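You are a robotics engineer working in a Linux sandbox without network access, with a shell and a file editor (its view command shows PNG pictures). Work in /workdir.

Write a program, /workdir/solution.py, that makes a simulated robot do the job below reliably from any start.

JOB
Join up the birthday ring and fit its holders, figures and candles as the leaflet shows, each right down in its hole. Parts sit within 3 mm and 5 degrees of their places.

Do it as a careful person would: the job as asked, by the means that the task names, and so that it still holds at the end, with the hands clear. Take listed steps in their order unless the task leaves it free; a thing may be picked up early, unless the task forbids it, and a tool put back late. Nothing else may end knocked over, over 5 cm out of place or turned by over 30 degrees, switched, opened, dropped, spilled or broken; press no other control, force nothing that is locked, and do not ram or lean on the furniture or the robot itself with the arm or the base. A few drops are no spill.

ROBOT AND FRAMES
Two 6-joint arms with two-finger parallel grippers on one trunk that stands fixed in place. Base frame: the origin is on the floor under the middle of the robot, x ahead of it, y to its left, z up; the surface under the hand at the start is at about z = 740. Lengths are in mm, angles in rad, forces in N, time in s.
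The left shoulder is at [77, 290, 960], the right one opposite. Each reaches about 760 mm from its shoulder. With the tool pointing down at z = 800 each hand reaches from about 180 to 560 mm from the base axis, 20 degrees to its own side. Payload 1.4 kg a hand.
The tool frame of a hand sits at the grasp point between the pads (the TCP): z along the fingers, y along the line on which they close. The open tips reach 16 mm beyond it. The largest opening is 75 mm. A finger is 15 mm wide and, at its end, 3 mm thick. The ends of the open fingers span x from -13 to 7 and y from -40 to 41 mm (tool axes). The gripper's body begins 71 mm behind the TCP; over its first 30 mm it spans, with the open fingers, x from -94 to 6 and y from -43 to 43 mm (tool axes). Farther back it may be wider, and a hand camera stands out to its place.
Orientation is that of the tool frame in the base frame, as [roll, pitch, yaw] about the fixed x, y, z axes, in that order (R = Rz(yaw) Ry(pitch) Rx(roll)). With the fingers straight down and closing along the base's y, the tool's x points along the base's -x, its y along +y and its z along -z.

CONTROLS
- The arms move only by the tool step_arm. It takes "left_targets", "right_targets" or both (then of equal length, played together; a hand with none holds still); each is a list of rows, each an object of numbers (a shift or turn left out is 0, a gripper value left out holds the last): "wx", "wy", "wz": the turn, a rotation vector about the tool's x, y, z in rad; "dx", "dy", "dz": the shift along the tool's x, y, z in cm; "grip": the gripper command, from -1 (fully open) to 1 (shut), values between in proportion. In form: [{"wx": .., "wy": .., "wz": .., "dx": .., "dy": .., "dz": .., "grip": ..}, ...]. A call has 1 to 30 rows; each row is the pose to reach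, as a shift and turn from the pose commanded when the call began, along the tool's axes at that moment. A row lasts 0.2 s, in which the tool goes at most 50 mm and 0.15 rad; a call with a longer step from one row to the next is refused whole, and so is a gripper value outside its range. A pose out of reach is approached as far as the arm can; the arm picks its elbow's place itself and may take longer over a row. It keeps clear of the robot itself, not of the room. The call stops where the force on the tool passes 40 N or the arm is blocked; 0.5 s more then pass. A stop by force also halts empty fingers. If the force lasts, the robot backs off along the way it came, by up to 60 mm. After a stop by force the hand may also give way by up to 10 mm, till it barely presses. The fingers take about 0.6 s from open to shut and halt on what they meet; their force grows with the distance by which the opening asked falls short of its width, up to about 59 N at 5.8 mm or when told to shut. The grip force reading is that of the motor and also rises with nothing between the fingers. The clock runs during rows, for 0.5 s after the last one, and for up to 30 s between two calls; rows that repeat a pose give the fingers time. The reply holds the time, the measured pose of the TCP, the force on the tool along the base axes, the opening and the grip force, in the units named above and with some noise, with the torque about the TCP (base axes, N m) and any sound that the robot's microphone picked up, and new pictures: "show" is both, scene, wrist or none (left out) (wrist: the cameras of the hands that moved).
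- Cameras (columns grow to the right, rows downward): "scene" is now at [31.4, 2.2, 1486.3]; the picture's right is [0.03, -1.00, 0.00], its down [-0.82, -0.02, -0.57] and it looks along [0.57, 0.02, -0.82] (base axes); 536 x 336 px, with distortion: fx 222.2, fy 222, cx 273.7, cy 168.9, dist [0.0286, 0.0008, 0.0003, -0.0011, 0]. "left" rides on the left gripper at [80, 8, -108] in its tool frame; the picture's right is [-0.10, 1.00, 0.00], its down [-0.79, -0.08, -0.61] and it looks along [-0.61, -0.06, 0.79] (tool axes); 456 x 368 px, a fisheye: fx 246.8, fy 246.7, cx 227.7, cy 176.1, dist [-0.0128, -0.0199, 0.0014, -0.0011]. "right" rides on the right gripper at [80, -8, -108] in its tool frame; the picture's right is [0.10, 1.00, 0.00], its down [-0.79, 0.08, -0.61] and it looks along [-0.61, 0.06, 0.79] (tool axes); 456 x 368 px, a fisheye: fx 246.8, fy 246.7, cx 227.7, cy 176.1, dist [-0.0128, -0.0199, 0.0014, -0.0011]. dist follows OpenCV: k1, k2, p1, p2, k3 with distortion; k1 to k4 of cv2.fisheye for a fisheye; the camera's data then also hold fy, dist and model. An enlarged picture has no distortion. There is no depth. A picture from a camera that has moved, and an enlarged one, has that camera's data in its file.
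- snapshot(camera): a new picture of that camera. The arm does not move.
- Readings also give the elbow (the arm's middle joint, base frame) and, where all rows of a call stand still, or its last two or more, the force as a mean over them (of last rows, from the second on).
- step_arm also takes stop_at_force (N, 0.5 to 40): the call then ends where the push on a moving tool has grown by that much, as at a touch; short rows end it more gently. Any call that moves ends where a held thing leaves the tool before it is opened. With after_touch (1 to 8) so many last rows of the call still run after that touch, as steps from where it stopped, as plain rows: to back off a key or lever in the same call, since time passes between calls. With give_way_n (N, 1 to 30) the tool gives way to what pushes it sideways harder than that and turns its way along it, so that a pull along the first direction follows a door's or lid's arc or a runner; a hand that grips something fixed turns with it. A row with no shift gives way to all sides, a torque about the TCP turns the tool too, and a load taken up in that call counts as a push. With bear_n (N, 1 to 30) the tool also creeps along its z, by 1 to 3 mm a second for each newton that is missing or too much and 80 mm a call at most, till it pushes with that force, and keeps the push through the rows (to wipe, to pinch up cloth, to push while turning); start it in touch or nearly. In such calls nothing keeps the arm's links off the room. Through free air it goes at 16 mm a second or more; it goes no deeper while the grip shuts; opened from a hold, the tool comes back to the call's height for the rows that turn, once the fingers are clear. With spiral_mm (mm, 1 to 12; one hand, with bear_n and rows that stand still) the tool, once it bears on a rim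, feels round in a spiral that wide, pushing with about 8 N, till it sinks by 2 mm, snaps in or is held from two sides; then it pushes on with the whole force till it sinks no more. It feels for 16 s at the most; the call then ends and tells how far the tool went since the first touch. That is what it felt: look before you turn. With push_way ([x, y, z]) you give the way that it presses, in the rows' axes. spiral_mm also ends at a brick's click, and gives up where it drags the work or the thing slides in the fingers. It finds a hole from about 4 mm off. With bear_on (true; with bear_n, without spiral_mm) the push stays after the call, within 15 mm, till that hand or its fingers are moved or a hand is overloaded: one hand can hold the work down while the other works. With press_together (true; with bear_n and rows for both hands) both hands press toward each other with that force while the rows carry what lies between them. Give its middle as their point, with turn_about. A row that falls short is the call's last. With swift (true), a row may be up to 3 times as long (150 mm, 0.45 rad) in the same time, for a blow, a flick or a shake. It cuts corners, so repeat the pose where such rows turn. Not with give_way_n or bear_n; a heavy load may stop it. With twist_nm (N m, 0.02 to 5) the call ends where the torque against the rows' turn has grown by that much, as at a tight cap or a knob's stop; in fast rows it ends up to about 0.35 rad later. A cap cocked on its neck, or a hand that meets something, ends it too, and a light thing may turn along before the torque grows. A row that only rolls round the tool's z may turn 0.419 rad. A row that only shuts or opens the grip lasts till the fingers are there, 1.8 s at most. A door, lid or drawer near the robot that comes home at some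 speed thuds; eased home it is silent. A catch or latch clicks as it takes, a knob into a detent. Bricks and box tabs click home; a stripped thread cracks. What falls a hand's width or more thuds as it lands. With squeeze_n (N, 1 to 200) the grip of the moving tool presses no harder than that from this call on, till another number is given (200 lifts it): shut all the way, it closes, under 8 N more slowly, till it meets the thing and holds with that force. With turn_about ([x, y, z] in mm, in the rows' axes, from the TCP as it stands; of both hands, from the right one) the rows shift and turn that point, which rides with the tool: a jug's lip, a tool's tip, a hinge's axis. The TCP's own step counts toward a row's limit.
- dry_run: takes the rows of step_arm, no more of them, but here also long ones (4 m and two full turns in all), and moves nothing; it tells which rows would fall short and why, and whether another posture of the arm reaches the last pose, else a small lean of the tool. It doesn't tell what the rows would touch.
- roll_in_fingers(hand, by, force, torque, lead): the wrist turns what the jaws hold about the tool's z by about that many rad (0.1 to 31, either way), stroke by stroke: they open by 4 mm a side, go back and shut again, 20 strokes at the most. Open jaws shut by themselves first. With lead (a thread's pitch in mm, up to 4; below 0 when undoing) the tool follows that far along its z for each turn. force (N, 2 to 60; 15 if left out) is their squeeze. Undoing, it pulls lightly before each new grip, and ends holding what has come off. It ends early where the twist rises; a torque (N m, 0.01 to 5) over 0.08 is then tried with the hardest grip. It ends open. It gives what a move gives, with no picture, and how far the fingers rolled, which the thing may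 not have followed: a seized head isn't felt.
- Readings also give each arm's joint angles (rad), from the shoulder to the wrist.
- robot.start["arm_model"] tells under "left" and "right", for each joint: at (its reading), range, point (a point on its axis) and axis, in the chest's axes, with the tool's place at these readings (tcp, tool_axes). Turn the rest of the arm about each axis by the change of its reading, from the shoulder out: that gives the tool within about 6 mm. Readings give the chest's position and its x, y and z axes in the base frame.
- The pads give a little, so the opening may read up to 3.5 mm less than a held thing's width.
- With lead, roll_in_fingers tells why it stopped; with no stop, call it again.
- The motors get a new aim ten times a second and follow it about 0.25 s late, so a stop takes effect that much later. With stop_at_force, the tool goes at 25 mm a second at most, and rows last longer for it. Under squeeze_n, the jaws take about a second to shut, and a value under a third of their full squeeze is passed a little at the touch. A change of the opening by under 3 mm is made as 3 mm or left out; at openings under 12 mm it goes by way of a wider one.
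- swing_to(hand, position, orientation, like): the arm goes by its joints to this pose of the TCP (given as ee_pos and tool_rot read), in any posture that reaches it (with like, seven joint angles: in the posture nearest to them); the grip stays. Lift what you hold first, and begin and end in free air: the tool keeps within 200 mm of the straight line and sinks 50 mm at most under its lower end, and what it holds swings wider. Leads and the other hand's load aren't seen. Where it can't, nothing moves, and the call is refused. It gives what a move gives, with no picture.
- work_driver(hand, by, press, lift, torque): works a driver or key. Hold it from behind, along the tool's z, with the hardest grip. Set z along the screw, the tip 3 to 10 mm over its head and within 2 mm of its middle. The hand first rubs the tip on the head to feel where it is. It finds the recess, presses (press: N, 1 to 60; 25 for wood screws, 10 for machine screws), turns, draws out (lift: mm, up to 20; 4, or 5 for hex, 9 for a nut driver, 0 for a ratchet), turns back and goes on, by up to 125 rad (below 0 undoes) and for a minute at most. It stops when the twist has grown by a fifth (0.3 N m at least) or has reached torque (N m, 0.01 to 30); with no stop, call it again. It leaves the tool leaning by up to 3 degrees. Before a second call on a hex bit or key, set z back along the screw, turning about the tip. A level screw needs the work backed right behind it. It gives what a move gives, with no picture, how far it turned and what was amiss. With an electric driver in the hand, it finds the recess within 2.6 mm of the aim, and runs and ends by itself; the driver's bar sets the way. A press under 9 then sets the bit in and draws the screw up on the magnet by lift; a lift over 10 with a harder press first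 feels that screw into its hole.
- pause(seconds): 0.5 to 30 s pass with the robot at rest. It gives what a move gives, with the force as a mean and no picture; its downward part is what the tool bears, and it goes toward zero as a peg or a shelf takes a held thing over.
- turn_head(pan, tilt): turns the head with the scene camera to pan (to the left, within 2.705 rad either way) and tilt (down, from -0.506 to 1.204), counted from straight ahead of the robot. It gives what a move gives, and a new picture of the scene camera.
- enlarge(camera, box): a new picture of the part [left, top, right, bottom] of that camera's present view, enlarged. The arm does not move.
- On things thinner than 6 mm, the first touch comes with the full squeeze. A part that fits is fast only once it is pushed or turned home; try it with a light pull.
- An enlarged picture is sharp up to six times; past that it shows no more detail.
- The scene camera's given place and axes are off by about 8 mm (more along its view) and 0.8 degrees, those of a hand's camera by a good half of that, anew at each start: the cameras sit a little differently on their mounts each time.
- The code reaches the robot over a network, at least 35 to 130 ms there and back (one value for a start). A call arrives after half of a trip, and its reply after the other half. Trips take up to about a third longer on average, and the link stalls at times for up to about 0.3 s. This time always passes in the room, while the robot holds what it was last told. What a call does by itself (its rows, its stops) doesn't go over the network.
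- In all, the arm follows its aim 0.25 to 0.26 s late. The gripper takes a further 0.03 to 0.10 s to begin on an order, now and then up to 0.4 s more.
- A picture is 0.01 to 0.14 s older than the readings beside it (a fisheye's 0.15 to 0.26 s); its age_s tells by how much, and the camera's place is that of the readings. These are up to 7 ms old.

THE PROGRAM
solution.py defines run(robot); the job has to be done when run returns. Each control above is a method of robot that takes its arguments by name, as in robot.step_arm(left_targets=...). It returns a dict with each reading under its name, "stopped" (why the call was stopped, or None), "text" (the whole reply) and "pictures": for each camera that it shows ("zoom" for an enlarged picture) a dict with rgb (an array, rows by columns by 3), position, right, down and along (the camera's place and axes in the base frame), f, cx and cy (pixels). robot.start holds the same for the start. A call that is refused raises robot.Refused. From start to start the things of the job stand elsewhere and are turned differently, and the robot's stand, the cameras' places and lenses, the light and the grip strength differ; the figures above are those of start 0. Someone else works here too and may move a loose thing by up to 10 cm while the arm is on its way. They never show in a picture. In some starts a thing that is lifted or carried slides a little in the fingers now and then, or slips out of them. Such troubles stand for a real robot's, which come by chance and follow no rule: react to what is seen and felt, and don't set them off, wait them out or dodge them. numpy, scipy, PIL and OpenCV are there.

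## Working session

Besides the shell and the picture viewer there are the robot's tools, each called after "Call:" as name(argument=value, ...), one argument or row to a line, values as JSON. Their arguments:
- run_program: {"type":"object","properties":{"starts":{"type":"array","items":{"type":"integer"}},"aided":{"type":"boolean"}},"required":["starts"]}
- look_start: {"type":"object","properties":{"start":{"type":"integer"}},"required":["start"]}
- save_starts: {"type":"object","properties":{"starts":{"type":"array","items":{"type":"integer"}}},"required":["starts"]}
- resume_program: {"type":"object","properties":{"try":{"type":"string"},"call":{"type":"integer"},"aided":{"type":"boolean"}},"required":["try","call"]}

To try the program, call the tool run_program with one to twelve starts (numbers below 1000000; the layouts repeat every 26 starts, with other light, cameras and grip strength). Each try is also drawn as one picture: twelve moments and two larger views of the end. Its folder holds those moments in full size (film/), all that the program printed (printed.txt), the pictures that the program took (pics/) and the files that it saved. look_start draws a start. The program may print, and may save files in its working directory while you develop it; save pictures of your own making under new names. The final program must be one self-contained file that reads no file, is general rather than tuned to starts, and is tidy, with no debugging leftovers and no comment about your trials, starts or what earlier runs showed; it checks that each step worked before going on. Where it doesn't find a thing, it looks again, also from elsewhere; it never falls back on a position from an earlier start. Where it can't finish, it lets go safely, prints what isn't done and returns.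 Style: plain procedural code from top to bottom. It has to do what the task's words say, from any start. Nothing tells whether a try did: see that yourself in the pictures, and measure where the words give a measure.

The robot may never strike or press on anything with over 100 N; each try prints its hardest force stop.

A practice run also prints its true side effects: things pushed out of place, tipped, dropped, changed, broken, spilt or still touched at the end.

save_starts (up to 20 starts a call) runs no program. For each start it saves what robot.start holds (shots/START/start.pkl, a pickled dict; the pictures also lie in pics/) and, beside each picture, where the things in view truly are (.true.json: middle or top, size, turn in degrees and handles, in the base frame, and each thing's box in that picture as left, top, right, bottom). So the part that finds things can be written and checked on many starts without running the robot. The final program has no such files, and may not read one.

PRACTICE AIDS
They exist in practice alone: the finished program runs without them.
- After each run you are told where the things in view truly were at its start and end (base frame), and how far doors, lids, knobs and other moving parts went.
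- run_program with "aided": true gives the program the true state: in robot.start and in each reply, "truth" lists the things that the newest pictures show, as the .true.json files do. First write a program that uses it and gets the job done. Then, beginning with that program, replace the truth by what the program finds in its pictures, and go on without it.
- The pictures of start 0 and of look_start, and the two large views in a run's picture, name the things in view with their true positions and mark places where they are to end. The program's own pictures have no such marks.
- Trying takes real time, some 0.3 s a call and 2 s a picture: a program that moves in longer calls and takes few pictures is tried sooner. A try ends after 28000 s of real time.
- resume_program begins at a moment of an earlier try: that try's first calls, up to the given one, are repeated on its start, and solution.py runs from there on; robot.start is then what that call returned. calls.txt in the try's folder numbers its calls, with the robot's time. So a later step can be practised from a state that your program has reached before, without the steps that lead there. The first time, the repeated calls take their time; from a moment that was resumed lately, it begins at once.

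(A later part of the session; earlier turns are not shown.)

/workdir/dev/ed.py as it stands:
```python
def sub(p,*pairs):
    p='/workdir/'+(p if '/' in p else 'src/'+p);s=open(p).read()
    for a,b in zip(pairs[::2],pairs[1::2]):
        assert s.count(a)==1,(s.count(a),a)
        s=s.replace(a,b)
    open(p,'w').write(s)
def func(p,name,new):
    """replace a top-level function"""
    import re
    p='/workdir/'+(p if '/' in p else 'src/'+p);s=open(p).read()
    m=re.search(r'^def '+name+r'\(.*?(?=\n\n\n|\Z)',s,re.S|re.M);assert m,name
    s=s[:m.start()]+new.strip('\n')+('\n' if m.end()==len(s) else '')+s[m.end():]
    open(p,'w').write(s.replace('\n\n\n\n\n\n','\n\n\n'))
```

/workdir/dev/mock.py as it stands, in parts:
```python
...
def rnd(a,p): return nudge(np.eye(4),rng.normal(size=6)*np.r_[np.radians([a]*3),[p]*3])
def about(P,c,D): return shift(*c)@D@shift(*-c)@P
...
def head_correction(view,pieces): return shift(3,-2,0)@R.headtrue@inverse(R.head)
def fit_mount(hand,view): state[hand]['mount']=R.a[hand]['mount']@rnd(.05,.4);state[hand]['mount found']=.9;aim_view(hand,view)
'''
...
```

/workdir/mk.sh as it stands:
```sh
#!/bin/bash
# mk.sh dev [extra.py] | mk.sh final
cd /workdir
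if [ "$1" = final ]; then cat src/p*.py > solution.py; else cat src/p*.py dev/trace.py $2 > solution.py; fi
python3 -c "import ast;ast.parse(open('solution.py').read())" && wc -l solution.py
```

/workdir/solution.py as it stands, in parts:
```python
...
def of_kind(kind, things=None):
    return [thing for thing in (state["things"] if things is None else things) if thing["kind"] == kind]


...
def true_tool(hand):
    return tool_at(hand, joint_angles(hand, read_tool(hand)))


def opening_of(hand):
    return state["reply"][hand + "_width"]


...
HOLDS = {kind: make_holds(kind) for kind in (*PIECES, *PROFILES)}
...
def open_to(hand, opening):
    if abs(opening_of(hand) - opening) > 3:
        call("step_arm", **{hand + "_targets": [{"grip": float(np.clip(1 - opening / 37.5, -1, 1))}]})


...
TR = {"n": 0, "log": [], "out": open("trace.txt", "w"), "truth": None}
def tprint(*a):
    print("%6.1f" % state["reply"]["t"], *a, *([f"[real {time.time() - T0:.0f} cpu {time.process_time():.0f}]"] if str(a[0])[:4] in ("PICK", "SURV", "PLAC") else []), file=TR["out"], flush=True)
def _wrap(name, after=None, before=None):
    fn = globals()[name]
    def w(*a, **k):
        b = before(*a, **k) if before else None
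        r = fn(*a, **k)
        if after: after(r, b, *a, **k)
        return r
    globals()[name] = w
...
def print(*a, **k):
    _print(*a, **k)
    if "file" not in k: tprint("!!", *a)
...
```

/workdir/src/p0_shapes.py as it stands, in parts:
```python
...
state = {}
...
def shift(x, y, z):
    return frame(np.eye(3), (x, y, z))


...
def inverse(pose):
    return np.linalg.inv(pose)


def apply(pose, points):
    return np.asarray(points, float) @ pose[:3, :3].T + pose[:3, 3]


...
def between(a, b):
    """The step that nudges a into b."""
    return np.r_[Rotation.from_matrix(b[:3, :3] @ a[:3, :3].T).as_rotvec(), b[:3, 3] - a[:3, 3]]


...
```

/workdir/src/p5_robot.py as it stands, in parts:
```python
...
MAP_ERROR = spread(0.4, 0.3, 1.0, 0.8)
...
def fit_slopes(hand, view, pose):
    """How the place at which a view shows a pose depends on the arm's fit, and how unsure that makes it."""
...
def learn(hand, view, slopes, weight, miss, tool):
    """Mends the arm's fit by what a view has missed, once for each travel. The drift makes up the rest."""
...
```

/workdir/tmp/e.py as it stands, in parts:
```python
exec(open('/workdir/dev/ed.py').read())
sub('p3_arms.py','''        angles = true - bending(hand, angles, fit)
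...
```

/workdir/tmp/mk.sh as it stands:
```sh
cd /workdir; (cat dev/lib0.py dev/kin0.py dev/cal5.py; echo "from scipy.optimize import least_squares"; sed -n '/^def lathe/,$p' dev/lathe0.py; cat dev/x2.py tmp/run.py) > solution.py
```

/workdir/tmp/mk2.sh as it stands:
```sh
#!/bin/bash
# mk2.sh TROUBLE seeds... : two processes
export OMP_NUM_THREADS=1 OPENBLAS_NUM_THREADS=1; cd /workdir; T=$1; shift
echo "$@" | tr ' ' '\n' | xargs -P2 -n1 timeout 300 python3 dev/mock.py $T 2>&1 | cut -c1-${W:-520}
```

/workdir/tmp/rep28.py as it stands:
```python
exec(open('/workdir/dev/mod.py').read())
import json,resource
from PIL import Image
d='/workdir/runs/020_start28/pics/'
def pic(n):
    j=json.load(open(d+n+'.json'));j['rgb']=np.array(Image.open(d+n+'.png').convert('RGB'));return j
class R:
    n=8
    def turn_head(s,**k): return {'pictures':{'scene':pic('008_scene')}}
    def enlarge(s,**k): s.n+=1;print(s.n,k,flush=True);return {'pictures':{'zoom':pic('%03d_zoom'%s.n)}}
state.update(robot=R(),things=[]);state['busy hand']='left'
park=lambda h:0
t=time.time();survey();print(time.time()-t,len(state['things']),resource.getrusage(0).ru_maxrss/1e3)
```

```bash
cd /workdir && cat src/p0_shapes.py src/p1_vision.py
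```

```text
"""Joins the birthday ring and fits its holders, figures and candles.

The head camera maps the table. Each part is then measured with the hand's camera, picked up,
measured again in the fingers, steered over its hole, lowered, and checked.
Poses are 4 x 4 matrices in the base frame; lengths are in mm.
"""
import cv2
import numpy as np
from scipy.optimize import least_squares
from scipy.spatial import ConvexHull
from scipy.spatial.transform import Rotation

# ---------------------------------------------------------------- the kit

TABLE_Z = 740.0
BOARD_Z = 748.0
PIECES = ("blue", "orange", "pink")
FIGURE_OF = {"blue": "toadstool", "orange": "fir", "pink": "pear"}
COUNTS = {"blue": 1, "orange": 1, "pink": 1, "toadstool": 1, "fir": 1, "pear": 1, "candle": 6, "holder": 6}
RACKS = {"candle rack": (-100, -60, -20, 20, 60, 100), "figure rack": (-75, 0, 75)}
RACK_OF = {"candle": "candle rack", **dict.fromkeys(FIGURE_OF.values(), "figure rack")}
RING_RADIUS = 90.0
RING_HEIGHT = 20.0
# How deep each part goes into the one that takes it.
DEPTHS = {**dict.fromkeys(PIECES, RING_HEIGHT), "holder": 12.0, "toadstool": 12.0, "fir": 12.0, "pear": 12.0,
          "candle": 15.0}

# Turned parts: (radius, height) from the foot upwards.
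PEG = [(0, 0), (6.4, 0), (7.6, 1.2), (7.6, 12)]
PROFILES = {
    "holder": PEG + [(13.4, 12), (15, 15), (9.2, 13), (9.2, 25), (7.55, 25), (6.7, 22), (6.7, 10), (0, 10)],
    "toadstool": PEG + [(11, 12), (11.5, 16), (8.5, 35), (17.8, 38), (19.5, 40), (18.5, 47), (13.1, 55), (7, 57.8),
                        (0, 59)],
    "fir": PEG + [(10, 12), (10, 20), (18, 20), (18, 23), (11, 37), (15, 37), (15, 40), (7.1, 53), (11, 53), (11, 56),
                  (1, 72), (0, 72)],
    "pear": PEG + [(10, 12), (16.5, 18), (18.5, 27), (16, 37), (10, 47), (8, 55), (4, 60), (1.6, 60), (1.6, 68),
                   (0, 68)],
    "candle": [(0, 0), (5.1, 0), (6.05, 1), (6.05, 73.8), (2.05, 82.9), (0.6, 82.9), (0.6, 88), (0, 88)],
}
CREASES = {"holder": (4, 5, 7, 8)}

# All that is known in a run: the robot, its last reply, the arms, the board and the things.
state = {}


# ---------------------------------------------------------------- poses

def frame(rotation, position):
    pose = np.eye(4)
    pose[:3, :3], pose[:3, 3] = rotation, position
    return pose


def shift(x, y, z):
    return frame(np.eye(3), (x, y, z))


def turn(axis, degrees):
    c, s = np.cos(np.radians(degrees)), np.sin(np.radians(degrees))
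    i, j = {"x": (1, 2), "y": (2, 0), "z": (0, 1)}[axis]
    pose = np.eye(4)
    pose[i, i], pose[i, j], pose[j, i], pose[j, j] = c, -s, s, c
    return pose


def inverse(pose):
    return np.linalg.inv(pose)


def apply(pose, points):
    return np.asarray(points, float) @ pose[:3, :3].T + pose[:3, 3]


def nudge(pose, step):
    """The pose turned about its own origin by step[:3] and shifted by step[3:]."""
    return frame(Rotation.from_rotvec(step[:3]).as_matrix() @ pose[:3, :3], pose[:3, 3] + step[3:])


def between(a, b):
    """The step that nudges a into b."""
    return np.r_[Rotation.from_matrix(b[:3, :3] @ a[:3, :3].T).as_rotvec(), b[:3, 3] - a[:3, 3]]


def unit(vectors):
    return vectors / (np.linalg.norm(vectors, axis=-1, keepdims=True) + 1e-12)


def bearing(vector):
    return np.degrees(np.arctan2(vector[1], vector[0]))


def lean(pose):
    """Degrees between the pose's z and the vertical."""
    return np.degrees(np.arccos(np.clip(pose[2, 2], -1, 1)))


def spread(tilt, yaw, flat, height):
    """Covariance of a pose from its errors in degrees and mm."""
    return np.diag(np.r_[np.radians([tilt, tilt, yaw]), flat, flat, height] ** 2)


# ---------------------------------------------------------------- shapes

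def arc(centre, radius, start, end, count=40):
    angles = np.radians(np.linspace(start, end, count))
    return np.add(centre, radius * np.c_[np.cos(angles), np.sin(angles)])


def piece_loops():
    """A ring piece about the ring's centre: its socket lies at -60 degrees, its knob at +60."""
    knob = np.vstack([[(113.37, -0.22), (95.26, -0.22)], arc((90, 10.48), 8.0, -48.9, 228.9),
                      [(84.74, -0.22), (66.33, -0.22)]]) @ turn("z", 60)[:2, :2].T
    socket = np.vstack([[(66.33, 0.22), (84.02, 0.22)], arc((90, 10.43), 8.79, 227.1, -47.1),
                        [(95.98, 0.22), (113.37, 0.22)]]) @ turn("z", -60)[:2, :2].T
    rim = np.vstack([arc((0, 0), 113.37, -59, 59, 90), knob, arc((0, 0), 66.33, 59, -59, 60), socket])
    return [rim] + [arc(RING_RADIUS * turn("z", angle)[:2, 0], 8.62, 360, 0) for angle in (-40, 0, 40)]


def plank_loops(depth, length, holes=(), radius=0.0):
    rim = np.array([(1, -1), (1, 1), (-1, 1), (-1, -1)]) * (depth / 2, length / 2)
    return [rim] + [arc((0, y), radius, 360, 0) for y in holes]


def distance_field(loops, cell):
    """Signed distance to a figure given by its rim and its holes, on a grid."""
    corner = loops[0].min(0) - 30
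    solid = np.zeros(((loops[0].max(0) + 30 - corner) / cell).astype(int)[::-1], np.uint8)
    cv2.fillPoly(solid, [np.round((loop - corner) / cell * 16).astype(np.int32) for loop in loops], 1, shift=4)
    field = cv2.distanceTransform(1 - solid, cv2.DIST_L2, 5) - cv2.distanceTransform(solid, cv2.DIST_L2, 5) + solid
    return {"field": field * cell, "corner": corner, "cell": cell}


def along_loop(loop, step):
    """Evenly spaced points on a closed line, with its direction at each."""
    sides = np.roll(loop, -1, 0) - loop
    lengths = np.linalg.norm(sides, axis=1)
    ends = np.cumsum(lengths)
    at = np.arange(step / 2, ends[-1], step)
    index = np.searchsorted(ends, at)
    return loop[index] + unit(sides[index]) * (at - ends[index] + lengths[index])[:, None], unit(sides[index])


def flat_shape(loops, height, cell=0.5):
    low, high = loops[0].min(0), loops[0].max(0)
    rim = along_loop(loops[0], 8)[0]
    return {"loops": loops, "height": height, "centre": np.r_[(low + high) / 2, height / 2],
            "reach": np.linalg.norm(np.r_[high - low, height]) / 2,
            "skin": np.vstack([np.c_[rim, np.full(len(rim), z)] for z in (0, height)]),
            **distance_field(loops, cell)}


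def turned_shape(profile):
    profile = np.array(profile, float)
    height = profile[:, 1].max()
    section = np.vstack([profile, profile[::-1] * (-1, 1)])
    line = np.vstack([profile, along_loop(profile, 8)[0]])
    return {"profile": profile, "section": section, "height": height, "centre": np.array([0, 0, height / 2]),
            "reach": np.hypot(profile[:, 0], profile[:, 1] - height / 2).max(),
            "skin": np.vstack([np.c_[arc((0, 0), r, 0, 330, 12), np.full(12, z)] for r, z in line if r > 1]),
            **distance_field([section], 0.2)}


SHAPES = {kind: turned_shape(profile) for kind, profile in PROFILES.items()}
SHAPES.update(dict.fromkeys(PIECES, flat_shape(piece_loops(), RING_HEIGHT, 0.25)))
SHAPES["candle rack"] = flat_shape(plank_loops(36.2, 240, RACKS["candle rack"], 7.35), 15.6)
SHAPES["figure rack"] = flat_shape(plank_loops(35.8, 200, RACKS["figure rack"], 8.5), 11.7)


def distance(kind, pose, points):
    """Signed distance of points from a thing's surface."""
    shape = SHAPES[kind]
    local = apply(inverse(pose), points)
    if "profile" in shape:
        plane = np.stack([np.hypot(local[..., 0], local[..., 1]), local[..., 2]], -1)
    else:
        plane = local[..., :2]
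    cells = (plane - shape["corner"]) / shape["cell"]
    inside = np.clip(cells, 0, np.array(shape["field"].shape[::-1]) - 1)
    index = np.rint(inside).astype(int)
    gap = shape["field"][index[..., 1], index[..., 0]] + np.abs(cells - inside).max(-1) * shape["cell"]
    if "profile" in shape:
        return gap
    rise = np.abs(local[..., 2] - shape["height"] / 2) - shape["height"] / 2
    return np.hypot(np.maximum(gap, 0), np.maximum(rise, 0)) + np.minimum(np.maximum(gap, rise), 0)


def middle(kind, pose):
    return apply(pose, SHAPES[kind]["centre"])


def lowest(kind, pose):
    return apply(pose, SHAPES[kind]["skin"])[:, 2].min()


def resting_tilts(kind):
    """The tilts at which a turned part lies still on level ground."""
    shape = SHAPES[kind]
    heights = np.arange(0.25, shape["height"], 0.5)
    radii = np.arange(0.25, 20, 0.5)
    grid = np.stack(np.meshgrid(radii, [0], heights, indexing="ij"), -1).reshape(-1, 3)
    weight = (distance(kind, np.eye(4), grid) < 0) * grid[:, 0]
    balance = np.array([0, weight @ grid[:, 2] / weight.sum()])
    hull = shape["section"][ConvexHull(shape["section"]).vertices]
    tilts = []
    for a, b in zip(hull, np.roll(hull, -1, 0)):
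        side = b - a
        if a[0] + b[0] > -1e-6 and 1 < (balance - a) @ unit(side) < np.linalg.norm(side) - 1:
            tilts.append(abs(bearing(side)))
    return sorted(tilts)


RESTING_TILTS = {kind: resting_tilts(kind) for kind in PROFILES}


def resting_pose(kind, place, tilt, yaw):
    """A thing with its middle over place[:2] and its lowest point at the height place[2]."""
    pose = turn("z", yaw) @ turn("y", tilt)
    centre = middle(kind, pose)
    return shift(place[0] - centre[0], place[1] - centre[1], place[2] - lowest(kind, pose)) @ pose


# The gripper in the tool frame, as convex blocks. A finger's y counts from its pad outwards.
FINGER_BLOCKS = [
    [(6.5, 0, 15.7), (6.5, 3, 15.7), (-6, 0, 15.7), (-6, 3, 15.7),
     (6.5, 1, -11), (6.5, 7.6, -11), (-30, 1, -11), (-30, 7, -11)],
    [(6.5, 1, -11), (6.5, 7.6, -11), (-30, 1, -11), (-30, 7, -11),
     (6.5, 3, -55), (6.5, 25, -55), (-70, 3, -55), (-70, 25, -55)],
    [(x, y, z) for x, z in ((6.5, -55), (-70, -50), (-94, -58), (-94, -71), (6.5, -71)) for y in (3, 25)],
]
BODY_BLOCKS = [
    [(x, y, z) for x in (-94, 6.5) for y in (-43, 43) for z in (-71, -101)],
    [(x, y, z) for x in (-76, -12) for y in (-32, 32) for z in (-101, -200)],
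    [(x, y, z) for x in (-12, 80) for y in (-12, 12) for z in (-117, -127)],
    [(x, y, z) for x, z in ((89, -101), (71, -115), (85, -133), (103, -119)) for y in (-19, 19)],
]


def convex_block(corners, step):
    """The bounding planes of a convex block, and points on its faces."""
    corners = np.array(corners, float)
    hull = ConvexHull(corners)
    points = []
    for a, b, c in corners[hull.simplices]:
        count = int(max(np.linalg.norm(a - b), np.linalg.norm(b - c), np.linalg.norm(a - c)) / step) + 1
        points += [a + (b - a) * i / count + (c - a) * j / count
                   for i in range(count + 1) for j in range(count + 1 - i)]
    points = np.vstack([corners, points])
    kept = np.unique(np.floor(points / step), axis=0, return_index=True)[1]
    return hull.equations, np.vstack([corners, points[kept]])


FINGER = [convex_block(block, step) for block, step in zip(FINGER_BLOCKS, (5, 9, 14))]
BODY = [convex_block(block, step) for block, step in zip(BODY_BLOCKS, (16, 30, 12, 12))]
FINGER_SKIN = np.vstack([points for _, points in FINGER])
BODY_SKIN = np.vstack([points for _, points in BODY])


def finger_skin(opening):
    finger = FINGER_SKIN + (0, opening / 2, 0)
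    return np.vstack([finger, finger * (1, -1, 1)])


def gripper_distance(tool, opening, points):
    """Signed distance of points from the fingers and the body behind them."""
    local = apply(inverse(tool), points)
    gap = (local @ BODY[0][0][:, :3].T + BODY[0][0][:, 3]).max(-1)
    local[..., 1] = np.abs(local[..., 1]) - opening / 2
    for planes, _ in FINGER:
        gap = np.minimum(gap, (local @ planes[:, :3].T + planes[:, 3]).max(-1))
    return gap


# ---------------------------------------------------------------- seeing
# A view is a pinhole picture: image, f, centre (pixels) and pose (x right, y down, z ahead).

RAY_STEPS = np.r_[1:30:1.0, 30:150:3.0]


def project(view, points):
    local = apply(inverse(view["pose"]), points)
    return view["centre"] + view["f"] * local[..., :2] / np.maximum(local[..., 2:], 1)


def on_level(view, pixels, height):
    """Where the rays of pixels meet the level at that height."""
    plane = (np.asarray(pixels, float) - view["centre"]) / view["f"]
    rays = np.concatenate([plane, np.ones_like(plane[..., :1])], -1) @ view["pose"][:3, :3].T
    eye = view["pose"][:3, 3]
    return eye + rays * (height - eye[2]) / np.minimum(rays[..., 2:], -0.05)


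def in_picture(view, pixels, border=3):
    return ((pixels >= border) & (pixels < np.array(view["image"].shape[1::-1]) - 1 - border)).all(-1)


def pixels_per_mm(view, point):
    return view["f"] / max(apply(inverse(view["pose"]), point)[2], 30)


def sample(image, pixels):
    pixels = pixels.astype(np.float32)
    return cv2.remap(image, pixels[..., 0], pixels[..., 1], cv2.INTER_LINEAR, borderMode=cv2.BORDER_REPLICATE)


def turned_edges(kind, eye, step):
    """Points and directions of a turned part's contours and creases, seen from eye in its own frame."""
    profile = SHAPES[kind]["profile"]
    sides = np.diff(profile, axis=0)
    normals = unit(sides)[:, ::-1] * (1, -1)
    sway = normals[:, 0] * np.hypot(eye[0], eye[1])
    facing = normals[:, 1] * (eye[2] - profile[:-1, 1]) - normals[:, 0] * profile[:-1, 0]
    rows = []
    for i, side in enumerate(sides):
        if sway[i] > abs(facing[i]):
            count = max(1, round(np.linalg.norm(side) / step))
            line = profile[i] + side * ((np.arange(count) + 0.5) / count)[:, None]
            for angle in np.arccos(-facing[i] / sway[i]) * np.array([-1, 1]):
                rows.append(np.c_[line, np.tile((angle, side[0], 0, side[1]), (count, 1))])
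        if i:
            count = max(4, round(2 * np.pi * profile[i, 0] / step))
            angles = (np.arange(count) + 0.5) * 2 * np.pi / count
            below, above = (sway[j] * np.cos(angles) + facing[j] > 0 for j in (i - 1, i))
            convex = sides[i - 1] @ normals[i] > 0
            angles = angles[(below != above) & convex | below & above & (i in CREASES.get(kind, ()))]
            rows.append(np.c_[np.tile(profile[i], (len(angles), 1)), angles, np.tile((0, 1, 0), (len(angles), 1))])
    r, z, angle, out, around, up = np.vstack(rows).T
    c, s = np.cos(angle + np.arctan2(eye[1], eye[0])), np.sin(angle + np.arctan2(eye[1], eye[0]))
    return np.c_[r * c, r * s, z], unit(np.c_[out * c - around * s, out * s + around * c, up])


def flat_edges(kind, eye, step):
    """Points and directions of a flat part's upper edges and of the lower ones that face the eye."""
    shape = SHAPES[kind]
    rows = []
    for i, loop in enumerate(shape["loops"]):
        line, way = along_loop(loop, step)
        rows.append(np.c_[line, np.full(len(line), shape["height"]), way])
        if i == 0:
            front = ((eye[:2] - line) * way[:, ::-1] * (1, -1)).sum(1) > 0.2 * eye[2]
            rows.append(np.c_[line, np.zeros(len(line)), way][front])
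    rows = np.vstack(rows)
    return rows[:, :3], np.c_[rows[:, 3:], np.zeros(len(rows))]


def unhidden(points, eye, things, gripper=None):
    """Which points the eye sees past the things and past the gripper (tool pose, opening)."""
    rays = unit(eye - points)
    steps = np.minimum(RAY_STEPS, np.linalg.norm(eye - points, axis=1)[:, None] - 15)
    path = points[:, None] + rays[:, None] * steps[..., None]
    seen = np.ones(len(points), bool)
    for thing in things:
        offset = middle(thing["kind"], thing["pose"]) - points
        near = seen & (np.linalg.norm(np.cross(offset, rays), axis=1) < SHAPES[thing["kind"]]["reach"] + 2)
        if near.any():
            seen[near] = distance(thing["kind"], thing["pose"], path[near]).min(1) > thing.get("halo", -0.35)
    if gripper is not None and seen.any():
        depths = np.minimum(np.arange(60, 190, 2.5), np.linalg.norm(eye - points[seen], axis=1)[:, None] - 1)
        seen[seen] = gripper_distance(*gripper, eye - rays[seen][:, None] * depths[..., None]).min(1) > 1.5
    return seen


def outline(view, kind, pose, others=(), spacing=3.0):
    """The edges of a thing that show in the view, in the thing's own frame."""
    eye = view["pose"][:3, 3]
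    step = max(0.5, spacing / pixels_per_mm(view, middle(kind, pose)))
    edges = turned_edges if kind in PROFILES else flat_edges
    points, ways = edges(kind, apply(inverse(pose), eye), step)
    inside = in_picture(view, project(view, apply(pose, points)), -40)
    points, ways = points[inside], ways[inside]
    seen = unhidden(apply(pose, points), eye, [{"kind": kind, "pose": pose}, *others], view.get("gripper"))
    return points[seen], ways[seen]


def edge_pixels(view, pose, points, ways):
    pixels = project(view, apply(pose, points))
    tangents = unit(project(view, apply(pose, points + 0.1 * ways)) - pixels)
    return pixels, tangents[:, ::-1] * (-1, 1)


def nearest_edges(image, pixels, normals, span):
    """For each pixel: how far along its normal the best edge lies, and how strong it is."""
    offsets = np.arange(-span - 1, span + 1.01, 0.5)
    line = pixels[:, None] + offsets[:, None] * normals[:, None]
    across = normals[:, None, ::-1] * (1, -1)
    strips = [sample(image, line + side * across) for side in (-1, 0, 1)]
    strip = sum(strips) / 3
    slope = np.linalg.norm(strip[:, 2:] - strip[:, :-2], axis=2)
    sideways = np.linalg.norm(strips[0] - strips[2], axis=2)[:, 1:-1] / 2
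    peak = (slope[:, 1:-1] >= slope[:, :-2]) & (slope[:, 1:-1] >= slope[:, 2:])
    strength = np.maximum(slope - 1.5 * sideways, 0)[:, 1:-1] * peak
    best = (np.sqrt(strength) * np.exp(-(offsets[2:-2] / span) ** 2)).argmax(1)
    rows = np.arange(len(best))
    a, b, c = (slope[rows, best + k] for k in range(3))
    return offsets[best + 2] + 0.25 * np.clip((a - c) / np.minimum(a - 2 * b + c, -1e-6), -2, 2), strength[rows, best]


def fit_edges(view, pose, points, ways, prior, covariance, spans):
    """Moves a pose till its edges lie on the picture's. Gives pose, information and share of edges found."""
    stiffness = np.linalg.inv(covariance)
    information, found = np.zeros((6, 6)), 0.0
    for span in spans:
        pixels, normals = edge_pixels(view, pose, points, ways)
        inside = in_picture(view, pixels)
        if inside.sum() < 12:
            return pose, information, 0.0
        pixels, normals, local = pixels[inside], normals[inside], points[inside]
        offsets, strength = nearest_edges(view["image"], pixels, normals, span)
        targets = pixels + offsets[:, None] * normals
        noise = max(0.35, 0.09 * pixels_per_mm(view, apply(pose, local.mean(0))))
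        for _ in range(3):
            world = apply(pose, local)
            seen = apply(inverse(view["pose"]), world)
            plane = seen[:, :2] / seen[:, 2:]
            errors = ((targets - view["centre"] - view["f"] * plane) * normals).sum(1)
            pull = (np.c_[normals, -(normals * plane).sum(1)] * view["f"] / seen[:, 2:]) @ view["pose"][:3, :3].T
            jacobian = np.c_[np.cross(world - pose[:3, 3], pull), pull]
            weights = strength / (strength + 5) / (1 + (errors / max(1.5 * noise, span / 4)) ** 2)
            weights *= min(1, 60 / len(local)) / noise ** 2
            information = jacobian.T @ (jacobian * weights[:, None])
            wish = jacobian.T @ (weights * errors) + stiffness @ between(pose, prior)
            pose = nudge(pose, np.linalg.solve(information + stiffness, wish))
        found = np.mean(np.minimum(strength / 5, 1) * (np.abs(errors) < max(1.0, 2.5 * noise)))
    return pose, information, found


def edge_maps(view, scale):
    """The picture's edges, shrunk by scale, in twelve layers by direction."""
    if scale not in view.setdefault("maps", {}):
        image = cv2.GaussianBlur(view["image"], (0, 0), 0.5 * scale)[::scale, ::scale]
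        xx, xy, yy = np.zeros((3, *image.shape[:2]), np.float32)
        for channel in cv2.split(image):
            gx, gy = cv2.Sobel(channel, -1, 1, 0, scale=1 / 8), cv2.Sobel(channel, -1, 0, 1, scale=1 / 8)
            xx, xy, yy = xx + gx * gx, xy + gx * gy, yy + gy * gy
        power = xx + yy + 1e-6
        strength = power / (power + 25)
        view["maps"][scale] = []
        for c, s in arc((0, 0), 1, 0, 165, 12).tolist():
            layer = ((c * c * xx + 2 * c * s * xy + s * s * yy) / power) ** 6 * strength
            view["maps"][scale].append(cv2.convertScaleAbs(cv2.GaussianBlur(layer, (0, 0), 0.8), alpha=255))
    return view["maps"][scale]


def slide(maps, layers, pixels, reach):
    """The mean of the maps under a pattern of pixels, for every shift of it within reach."""
    total = np.zeros((2 * reach + 1, 2 * reach + 1), np.float32)
    height, width = maps[0].shape
    for layer, (u, v) in zip(layers, np.rint(pixels).astype(int) - reach):
        left, top = max(u, 0), max(v, 0)
        right, bottom = min(u + 2 * reach + 1, width), min(v + 2 * reach + 1, height)
        if left < right and top < bottom:
            total[top - v:bottom - v, left - u:right - u] += maps[layer][top:bottom, left:right]
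    return total / max(len(pixels), 1)


def best_shifts(view, pixels, normals, reach, count, tint=None):
    """The shifts within reach (pixels) at which a pattern of edges, and of tinted spots, matches best."""
    scale = int(np.clip(np.ptp(pixels, axis=0).max() / 70, 1, 4))
    layers = np.rint(np.arctan2(normals[:, 1], normals[:, 0]) / np.pi * 12).astype(int) % 12
    cells = int(reach / scale) + 1
    every = len(pixels) // 150 + 1
    scores = slide(edge_maps(view, scale), layers[::every], pixels[::every] / scale, cells)
    if tint is not None:
        mask, spots = tint
        scores *= 0.3 + slide([mask[::scale, ::scale]], [0] * len(spots), spots / scale, cells)
    v, u = np.nonzero(scores >= cv2.dilate(scores, np.ones((5, 5))))
    order = np.argsort(-scores[v, u])[:count]
    return [(scores[v[i], u[i]], (np.array([u[i], v[i]]) - cells) * scale) for i in order]


def shifted_in_view(view, centre, pose, pixels, covariance):
    """The likeliest shift of a pose that moves the image of the point centre by so many pixels."""
    slope = (project(view, centre + np.eye(3)) - project(view, centre)).T
    room = covariance[3:, 3:]
    return shift(*room @ slope.T @ np.linalg.solve(slope @ room @ slope.T, pixels)) @ pose


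def refine(view, kind, pose, prior, covariance, others=(), span=6):
    """Fits a thing that is already near its image. Gives pose, information and share of edges found."""
    for spans in (np.geomspace(span, 4, 2 + int(span / 5)), (3, 2, 2)):
        points, ways = outline(view, kind, pose, others)
        pose, information, found = fit_edges(view, pose, points, ways, prior, covariance, spans)
    return pose, information, found


def measure(view, kind, prior, covariance, others=(), reach=10.0):
    """Seeks a thing within reach (mm) of its prior pose. Gives pose, information and share of edges found."""
    points, ways = outline(view, kind, prior, others)
    inside = in_picture(view, project(view, apply(prior, points)))
    if inside.sum() < 12:
        return prior, np.zeros((6, 6)), 0.0
    points, ways = points[inside], ways[inside]
    centre = apply(prior, points.mean(0))
    scale, ray = pixels_per_mm(view, centre), unit(centre - view["pose"][:3, 3])
    depth = 0.7 * np.sqrt(ray @ covariance[3:, 3:] @ ray)
    starts = []
    for guess in (shift(*way * depth * ray) @ prior for way in ((0, -1, 1) if depth > 2 else (0,))):
        starts += [(score, shifted_in_view(view, centre, guess, offset, covariance))
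                   for score, offset in best_shifts(view, *edge_pixels(view, guess, points, ways), reach * scale, 3)]
    fits = []
    for _, start in sorted(starts, key=lambda start: -start[0])[:4] + [(0, prior)]:
        for span in (np.clip(2 * scale, 4, 12), np.clip(6 * scale, 8, 20)):
            fits.append(refine(view, kind, start, prior, covariance, others, span))
            if fits[-1][2] > 0.85:
                return fits[-1]
    return max(fits, key=lambda fit: fit[2])


def mosaic(views, f=1000.0):
    """Joins views that share one eye and direction, evening out their exposures."""
    spans = np.array([(np.array([(0, 0), view["image"].shape[1::-1]]) - view["centre"]) / view["f"] * f for view in views])
    centre = -spans.min((0, 1))
    boxes = (spans + centre).astype(int)
    whole = np.zeros((*boxes.max((0, 1))[::-1], 3), np.float32)
    depths = np.zeros(whole.shape[:2], np.float32)
    for view, ((left, top), (right, bottom)) in zip(views, boxes):
        image, depth = whole[top:bottom, left:right], depths[top:bottom, left:right]
        zoom, size = f / view["f"], depth.shape[::-1]
        warp = np.c_[np.eye(2) * zoom, centre - (left, top) - zoom * view["centre"]]
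        tile = cv2.warpAffine(view["image"], warp, size, flags=cv2.INTER_CUBIC, borderMode=cv2.BORDER_REPLICATE)
        inner = np.pad(np.ones(np.subtract(depth.shape, 6), np.uint8), 3)
        weight = np.minimum(cv2.distanceTransform(inner, cv2.DIST_L2, 3), 12) / zoom ** 4
        shared = (weight > 0) & (depth > 0) & (tile.max(2) < 220)
        if shared.sum() > 200:
            tile *= np.median(image[shared] / (tile[shared] + 0.5), axis=0)
        depth += weight
        image += (tile - image) * (weight / np.maximum(depth, 1e-9))[..., None]
    return {"image": whole, "f": f, "centre": centre, "pose": views[0]["pose"]}
```

```bash
cd /workdir && cat > tmp/e1.py <<'E'
exec(open('/workdir/dev/ed.py').read())
sub('dev/mock.py',
"def fit_mount(hand,view):",
"""def match_map(hand,view):
    pose=shift(*apply(state['board'],(0,0,20)));seen=about(view['pose']@inverse(view['true'])@pose,pose[:3,3],rnd(.1,.3))
    slopes,arm_error=fit_slopes(hand,view,pose);error=arm_error+MAP_ERROR;I=np.diag(1/np.r_[np.radians([.1]*3),[.3]*3]**2)
    learn(hand,view,slopes,I@np.linalg.inv(np.eye(6)+error@I),between(seen,pose),pose@inverse(seen)@view['gripper'][0]);return True
def fit_mount(hand,view):""")
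E
python3 tmp/e1.py; W=400 timeout 570 tmp/mk2.sh 1 0 3 6 11 14 16 9 21
```

```text
3 OK 24s | the left arm was stopped: the thing left the tool / the holder slipped out of the fingers / the left arm was stopped: the thing left the tool / the holder slipped out of the fingers / The ring is complete. / t 1011.6000000000756 calls 607 | {'slip holder': 2, 'slide holder': 1, 'moved candle': 1, 'slide toadstool': 1, 'slide fir': 1}
6 OK 36s | the left arm was stopped: the thing left the tool / the pear slipped out of the fingers / the right arm was stopped: the thing left the tool / the candle slipped out of the fingers / The ring is complete. / t 1136.2000000000921 calls 664 | {'moved candle': 3, 'slide pink': 1, 'slide holder': 2, 'moved toadstool': 1, 'slip pear': 1, 'slip candle': 1, 'slide candle': 1}
0 OK 74s | the left arm was stopped: the thing left the tool / the pink slipped out of the fingers / the left arm was stopped: the thing left the tool / the holder slipped out of the fingers / the left arm was stopped: the thing left the tool / the holder slipped out of the fingers / the right arm was stopped: the thing left the tool / the holder slipped out of the fingers / the left arm was stopp
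11 OK 24s | the left arm was stopped: the thing left the tool / the orange slipped out of the fingers / The ring is complete. / t 1035.0000000000791 calls 624 | {'slip orange': 1, 'moved pear': 1, 'HIT held': 3, 'HIT gripper': 3, 'slide candle': 1}
16 OK 21s | the left arm was stopped: the thing left the tool / the orange slipped out of the fingers / the left arm was stopped: the thing left the tool / the candle slipped out of the fingers / The ring is complete. / t 1030.400000000078 calls 615 | {'slip orange': 1, 'moved candle': 1, 'slide candle': 1, 'slip candle': 1}
14 OK 32s | the left arm was stopped: the thing left the tool / the holder slipped out of the fingers / The ring is complete. / t 1116.200000000091 calls 659 | {'slip holder': 1, 'slide fir': 1, 'moved candle': 1}
21 OK 26s | the pink does not show in the fingers / the pink does not show in the fingers / The ring is complete. / t 1006.2000000000752 calls 601 | {'slide pink': 2, 'slide holder': 1, 'moved candle': 1, 'slide candle': 3}
9 OK 32s | the left arm was stopped: the thing left the tool / the candle slipped out of the fingers / the left arm was stopped: the thing left the tool / the candle slipped out of the fingers / The ring is complete. / t 1091.600000000087 calls 638 | {'moved candle': 1, 'slide fir': 1, 'slide candle': 7, 'slip candle': 2, 'HIT gripper': 3}
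```

```bash
cd /workdir && cat > dev/drop.py <<'E'


# ---- practice only: lets some parts fall on their way, to try the recovery
_play = play
def play(hand, path):
    held = state["held"]
    if "drops" not in TR:
        TR["rng"] = rng = np.random.default_rng(int(abs(state["robot"].start["left_ee_pos"][0]) * 10))
        TR["drops"] = [("holder", rng.integers(6)), (rng.choice(["toadstool", "fir", "pear"]), 0), ("candle", rng.integers(6))]
        if rng.random() < 0.4: TR["drops"].append((rng.choice(["orange", "pink"]), 0))
    if held is not None and TR.get("placing") and len(path) > 6 and len(path) != 13:
        TR["placing"] = False
        key = (held["kind"], sum(map(is_done, of_kind(held["kind"]))))
        if key in TR["drops"]:
            TR["drops"].remove(key)
            _play(hand, path[:int(len(path) * TR["rng"].uniform(0.15, 0.8)) + 1])
            tprint("DROP", key, (true_tool(hand) @ held["in hand"])[:3, 3].round())
            open_to(hand, min(opening_of(hand) + 22, 75)); open_to(hand, 0)
            raise RuntimeError(f"test drop {key[0]}")
    _play(hand, path)
_wrap("place", None, lambda p: TR.update(placing=True))
_wrap("match_map", lambda r, b, hand, view: tprint("MATCH", hand, r))
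_wrap("rake", lambda r, b, p: tprint("  raked"), lambda p: tprint(f"RAKE #{TR['n']}", p["thing"]["kind"], p["hand"], p["thing"]["pose"][:3, 3].round(), p["stroke"].round()))
CAP = 2300
E
./mk.sh dev dev/drop.py; cat tmp/mem.py | head -20; cd tmp && /usr/bin/time -v python3 -c "exec(open('/workdir/solution.py').read())" 2>&1 | grep -E "Maximum res|Elapsed"; free -m; cat /sys/fs/cgroup/memory.max /sys/fs/cgroup/memory.current 2>/dev/null; du -sh /workdir/runs; df -h /workdir | tail -1
```

```text
2194 solution.py
import resource,tracemalloc
src=open('/workdir/tmp/rep28.py').read().split('t=time.time();survey()')[0].replace("print(s.n,k,flush=True);","")
exec(src)
print('import',rss())
for name in ('head_view','find_board','search','head_correction','find_rack','take_stock'):
    def mk(fn,name):
        def w(*a,**k):
            t=time.time();r=fn(*a,**k);print(name,[x for x in a if isinstance(x,str)],rss(),'%.1f'%(time.time()-t),r['image'].shape if name=='head_view' else '');return r
        return w
    globals()[name]=mk(globals()[name],name)
survey()
               total        used        free      shared  buff/cache   available
Mem:            3984         361        3330          13         526        3623
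Swap:              0           0           0
2.5G	/workdir/runs
/dev/vda        252G  4.2G   78G   6% /
```

```bash
cd /workdir/tmp && python3 -c "
import time,resource;t=time.time();exec(open('/workdir/solution.py').read());print(time.time()-t,resource.getrusage(0).ru_maxrss/1e3,{k:len(v) for k,v in HOLDS.items()})"; cd /workdir; timeout 300 python3 tmp/mem.py 2>&1 | tail -4; pgrep -af python | head; cp -r src src_021
```

```text
1.2747740745544434 115.268 {'blue': 398, 'orange': 398, 'pink': 398, 'holder': 75, 'toadstool': 277, 'fir': 233, 'pear': 271, 'candle': 630}
find_rack ['candle rack'] (337.276, 336.972) 5.9 
find_rack ['figure rack'] (337.276, 336.972) 1.5 
take_stock [] (337.276, 336.972) 14.1 
take_stock [] (337.28, 336.972) 4.4 
Traceback (most recent call last):
  File "<string>", line 2, in <module>
    import time,resource;t=time.time();exec(open('/workdir/solution.py').read());print(time.time()-t,resource.getrusage(0).ru_maxrss/1e3,{k:len(v) for k,v in HOLDS.items()})
                                                                                 ~~~~~^^^^^^^^^^^^^^^^^^^^^^^^^^^^^^^^^^^^^^^^^^^^^^^^^^^^^^^^^^^^^^^^^^^^^^^^^^^^^^^^^^^^^^^
  File "<string>", line 2165, in print
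  File "<string>", line 2115, in tprint
KeyError: 'reply'
```

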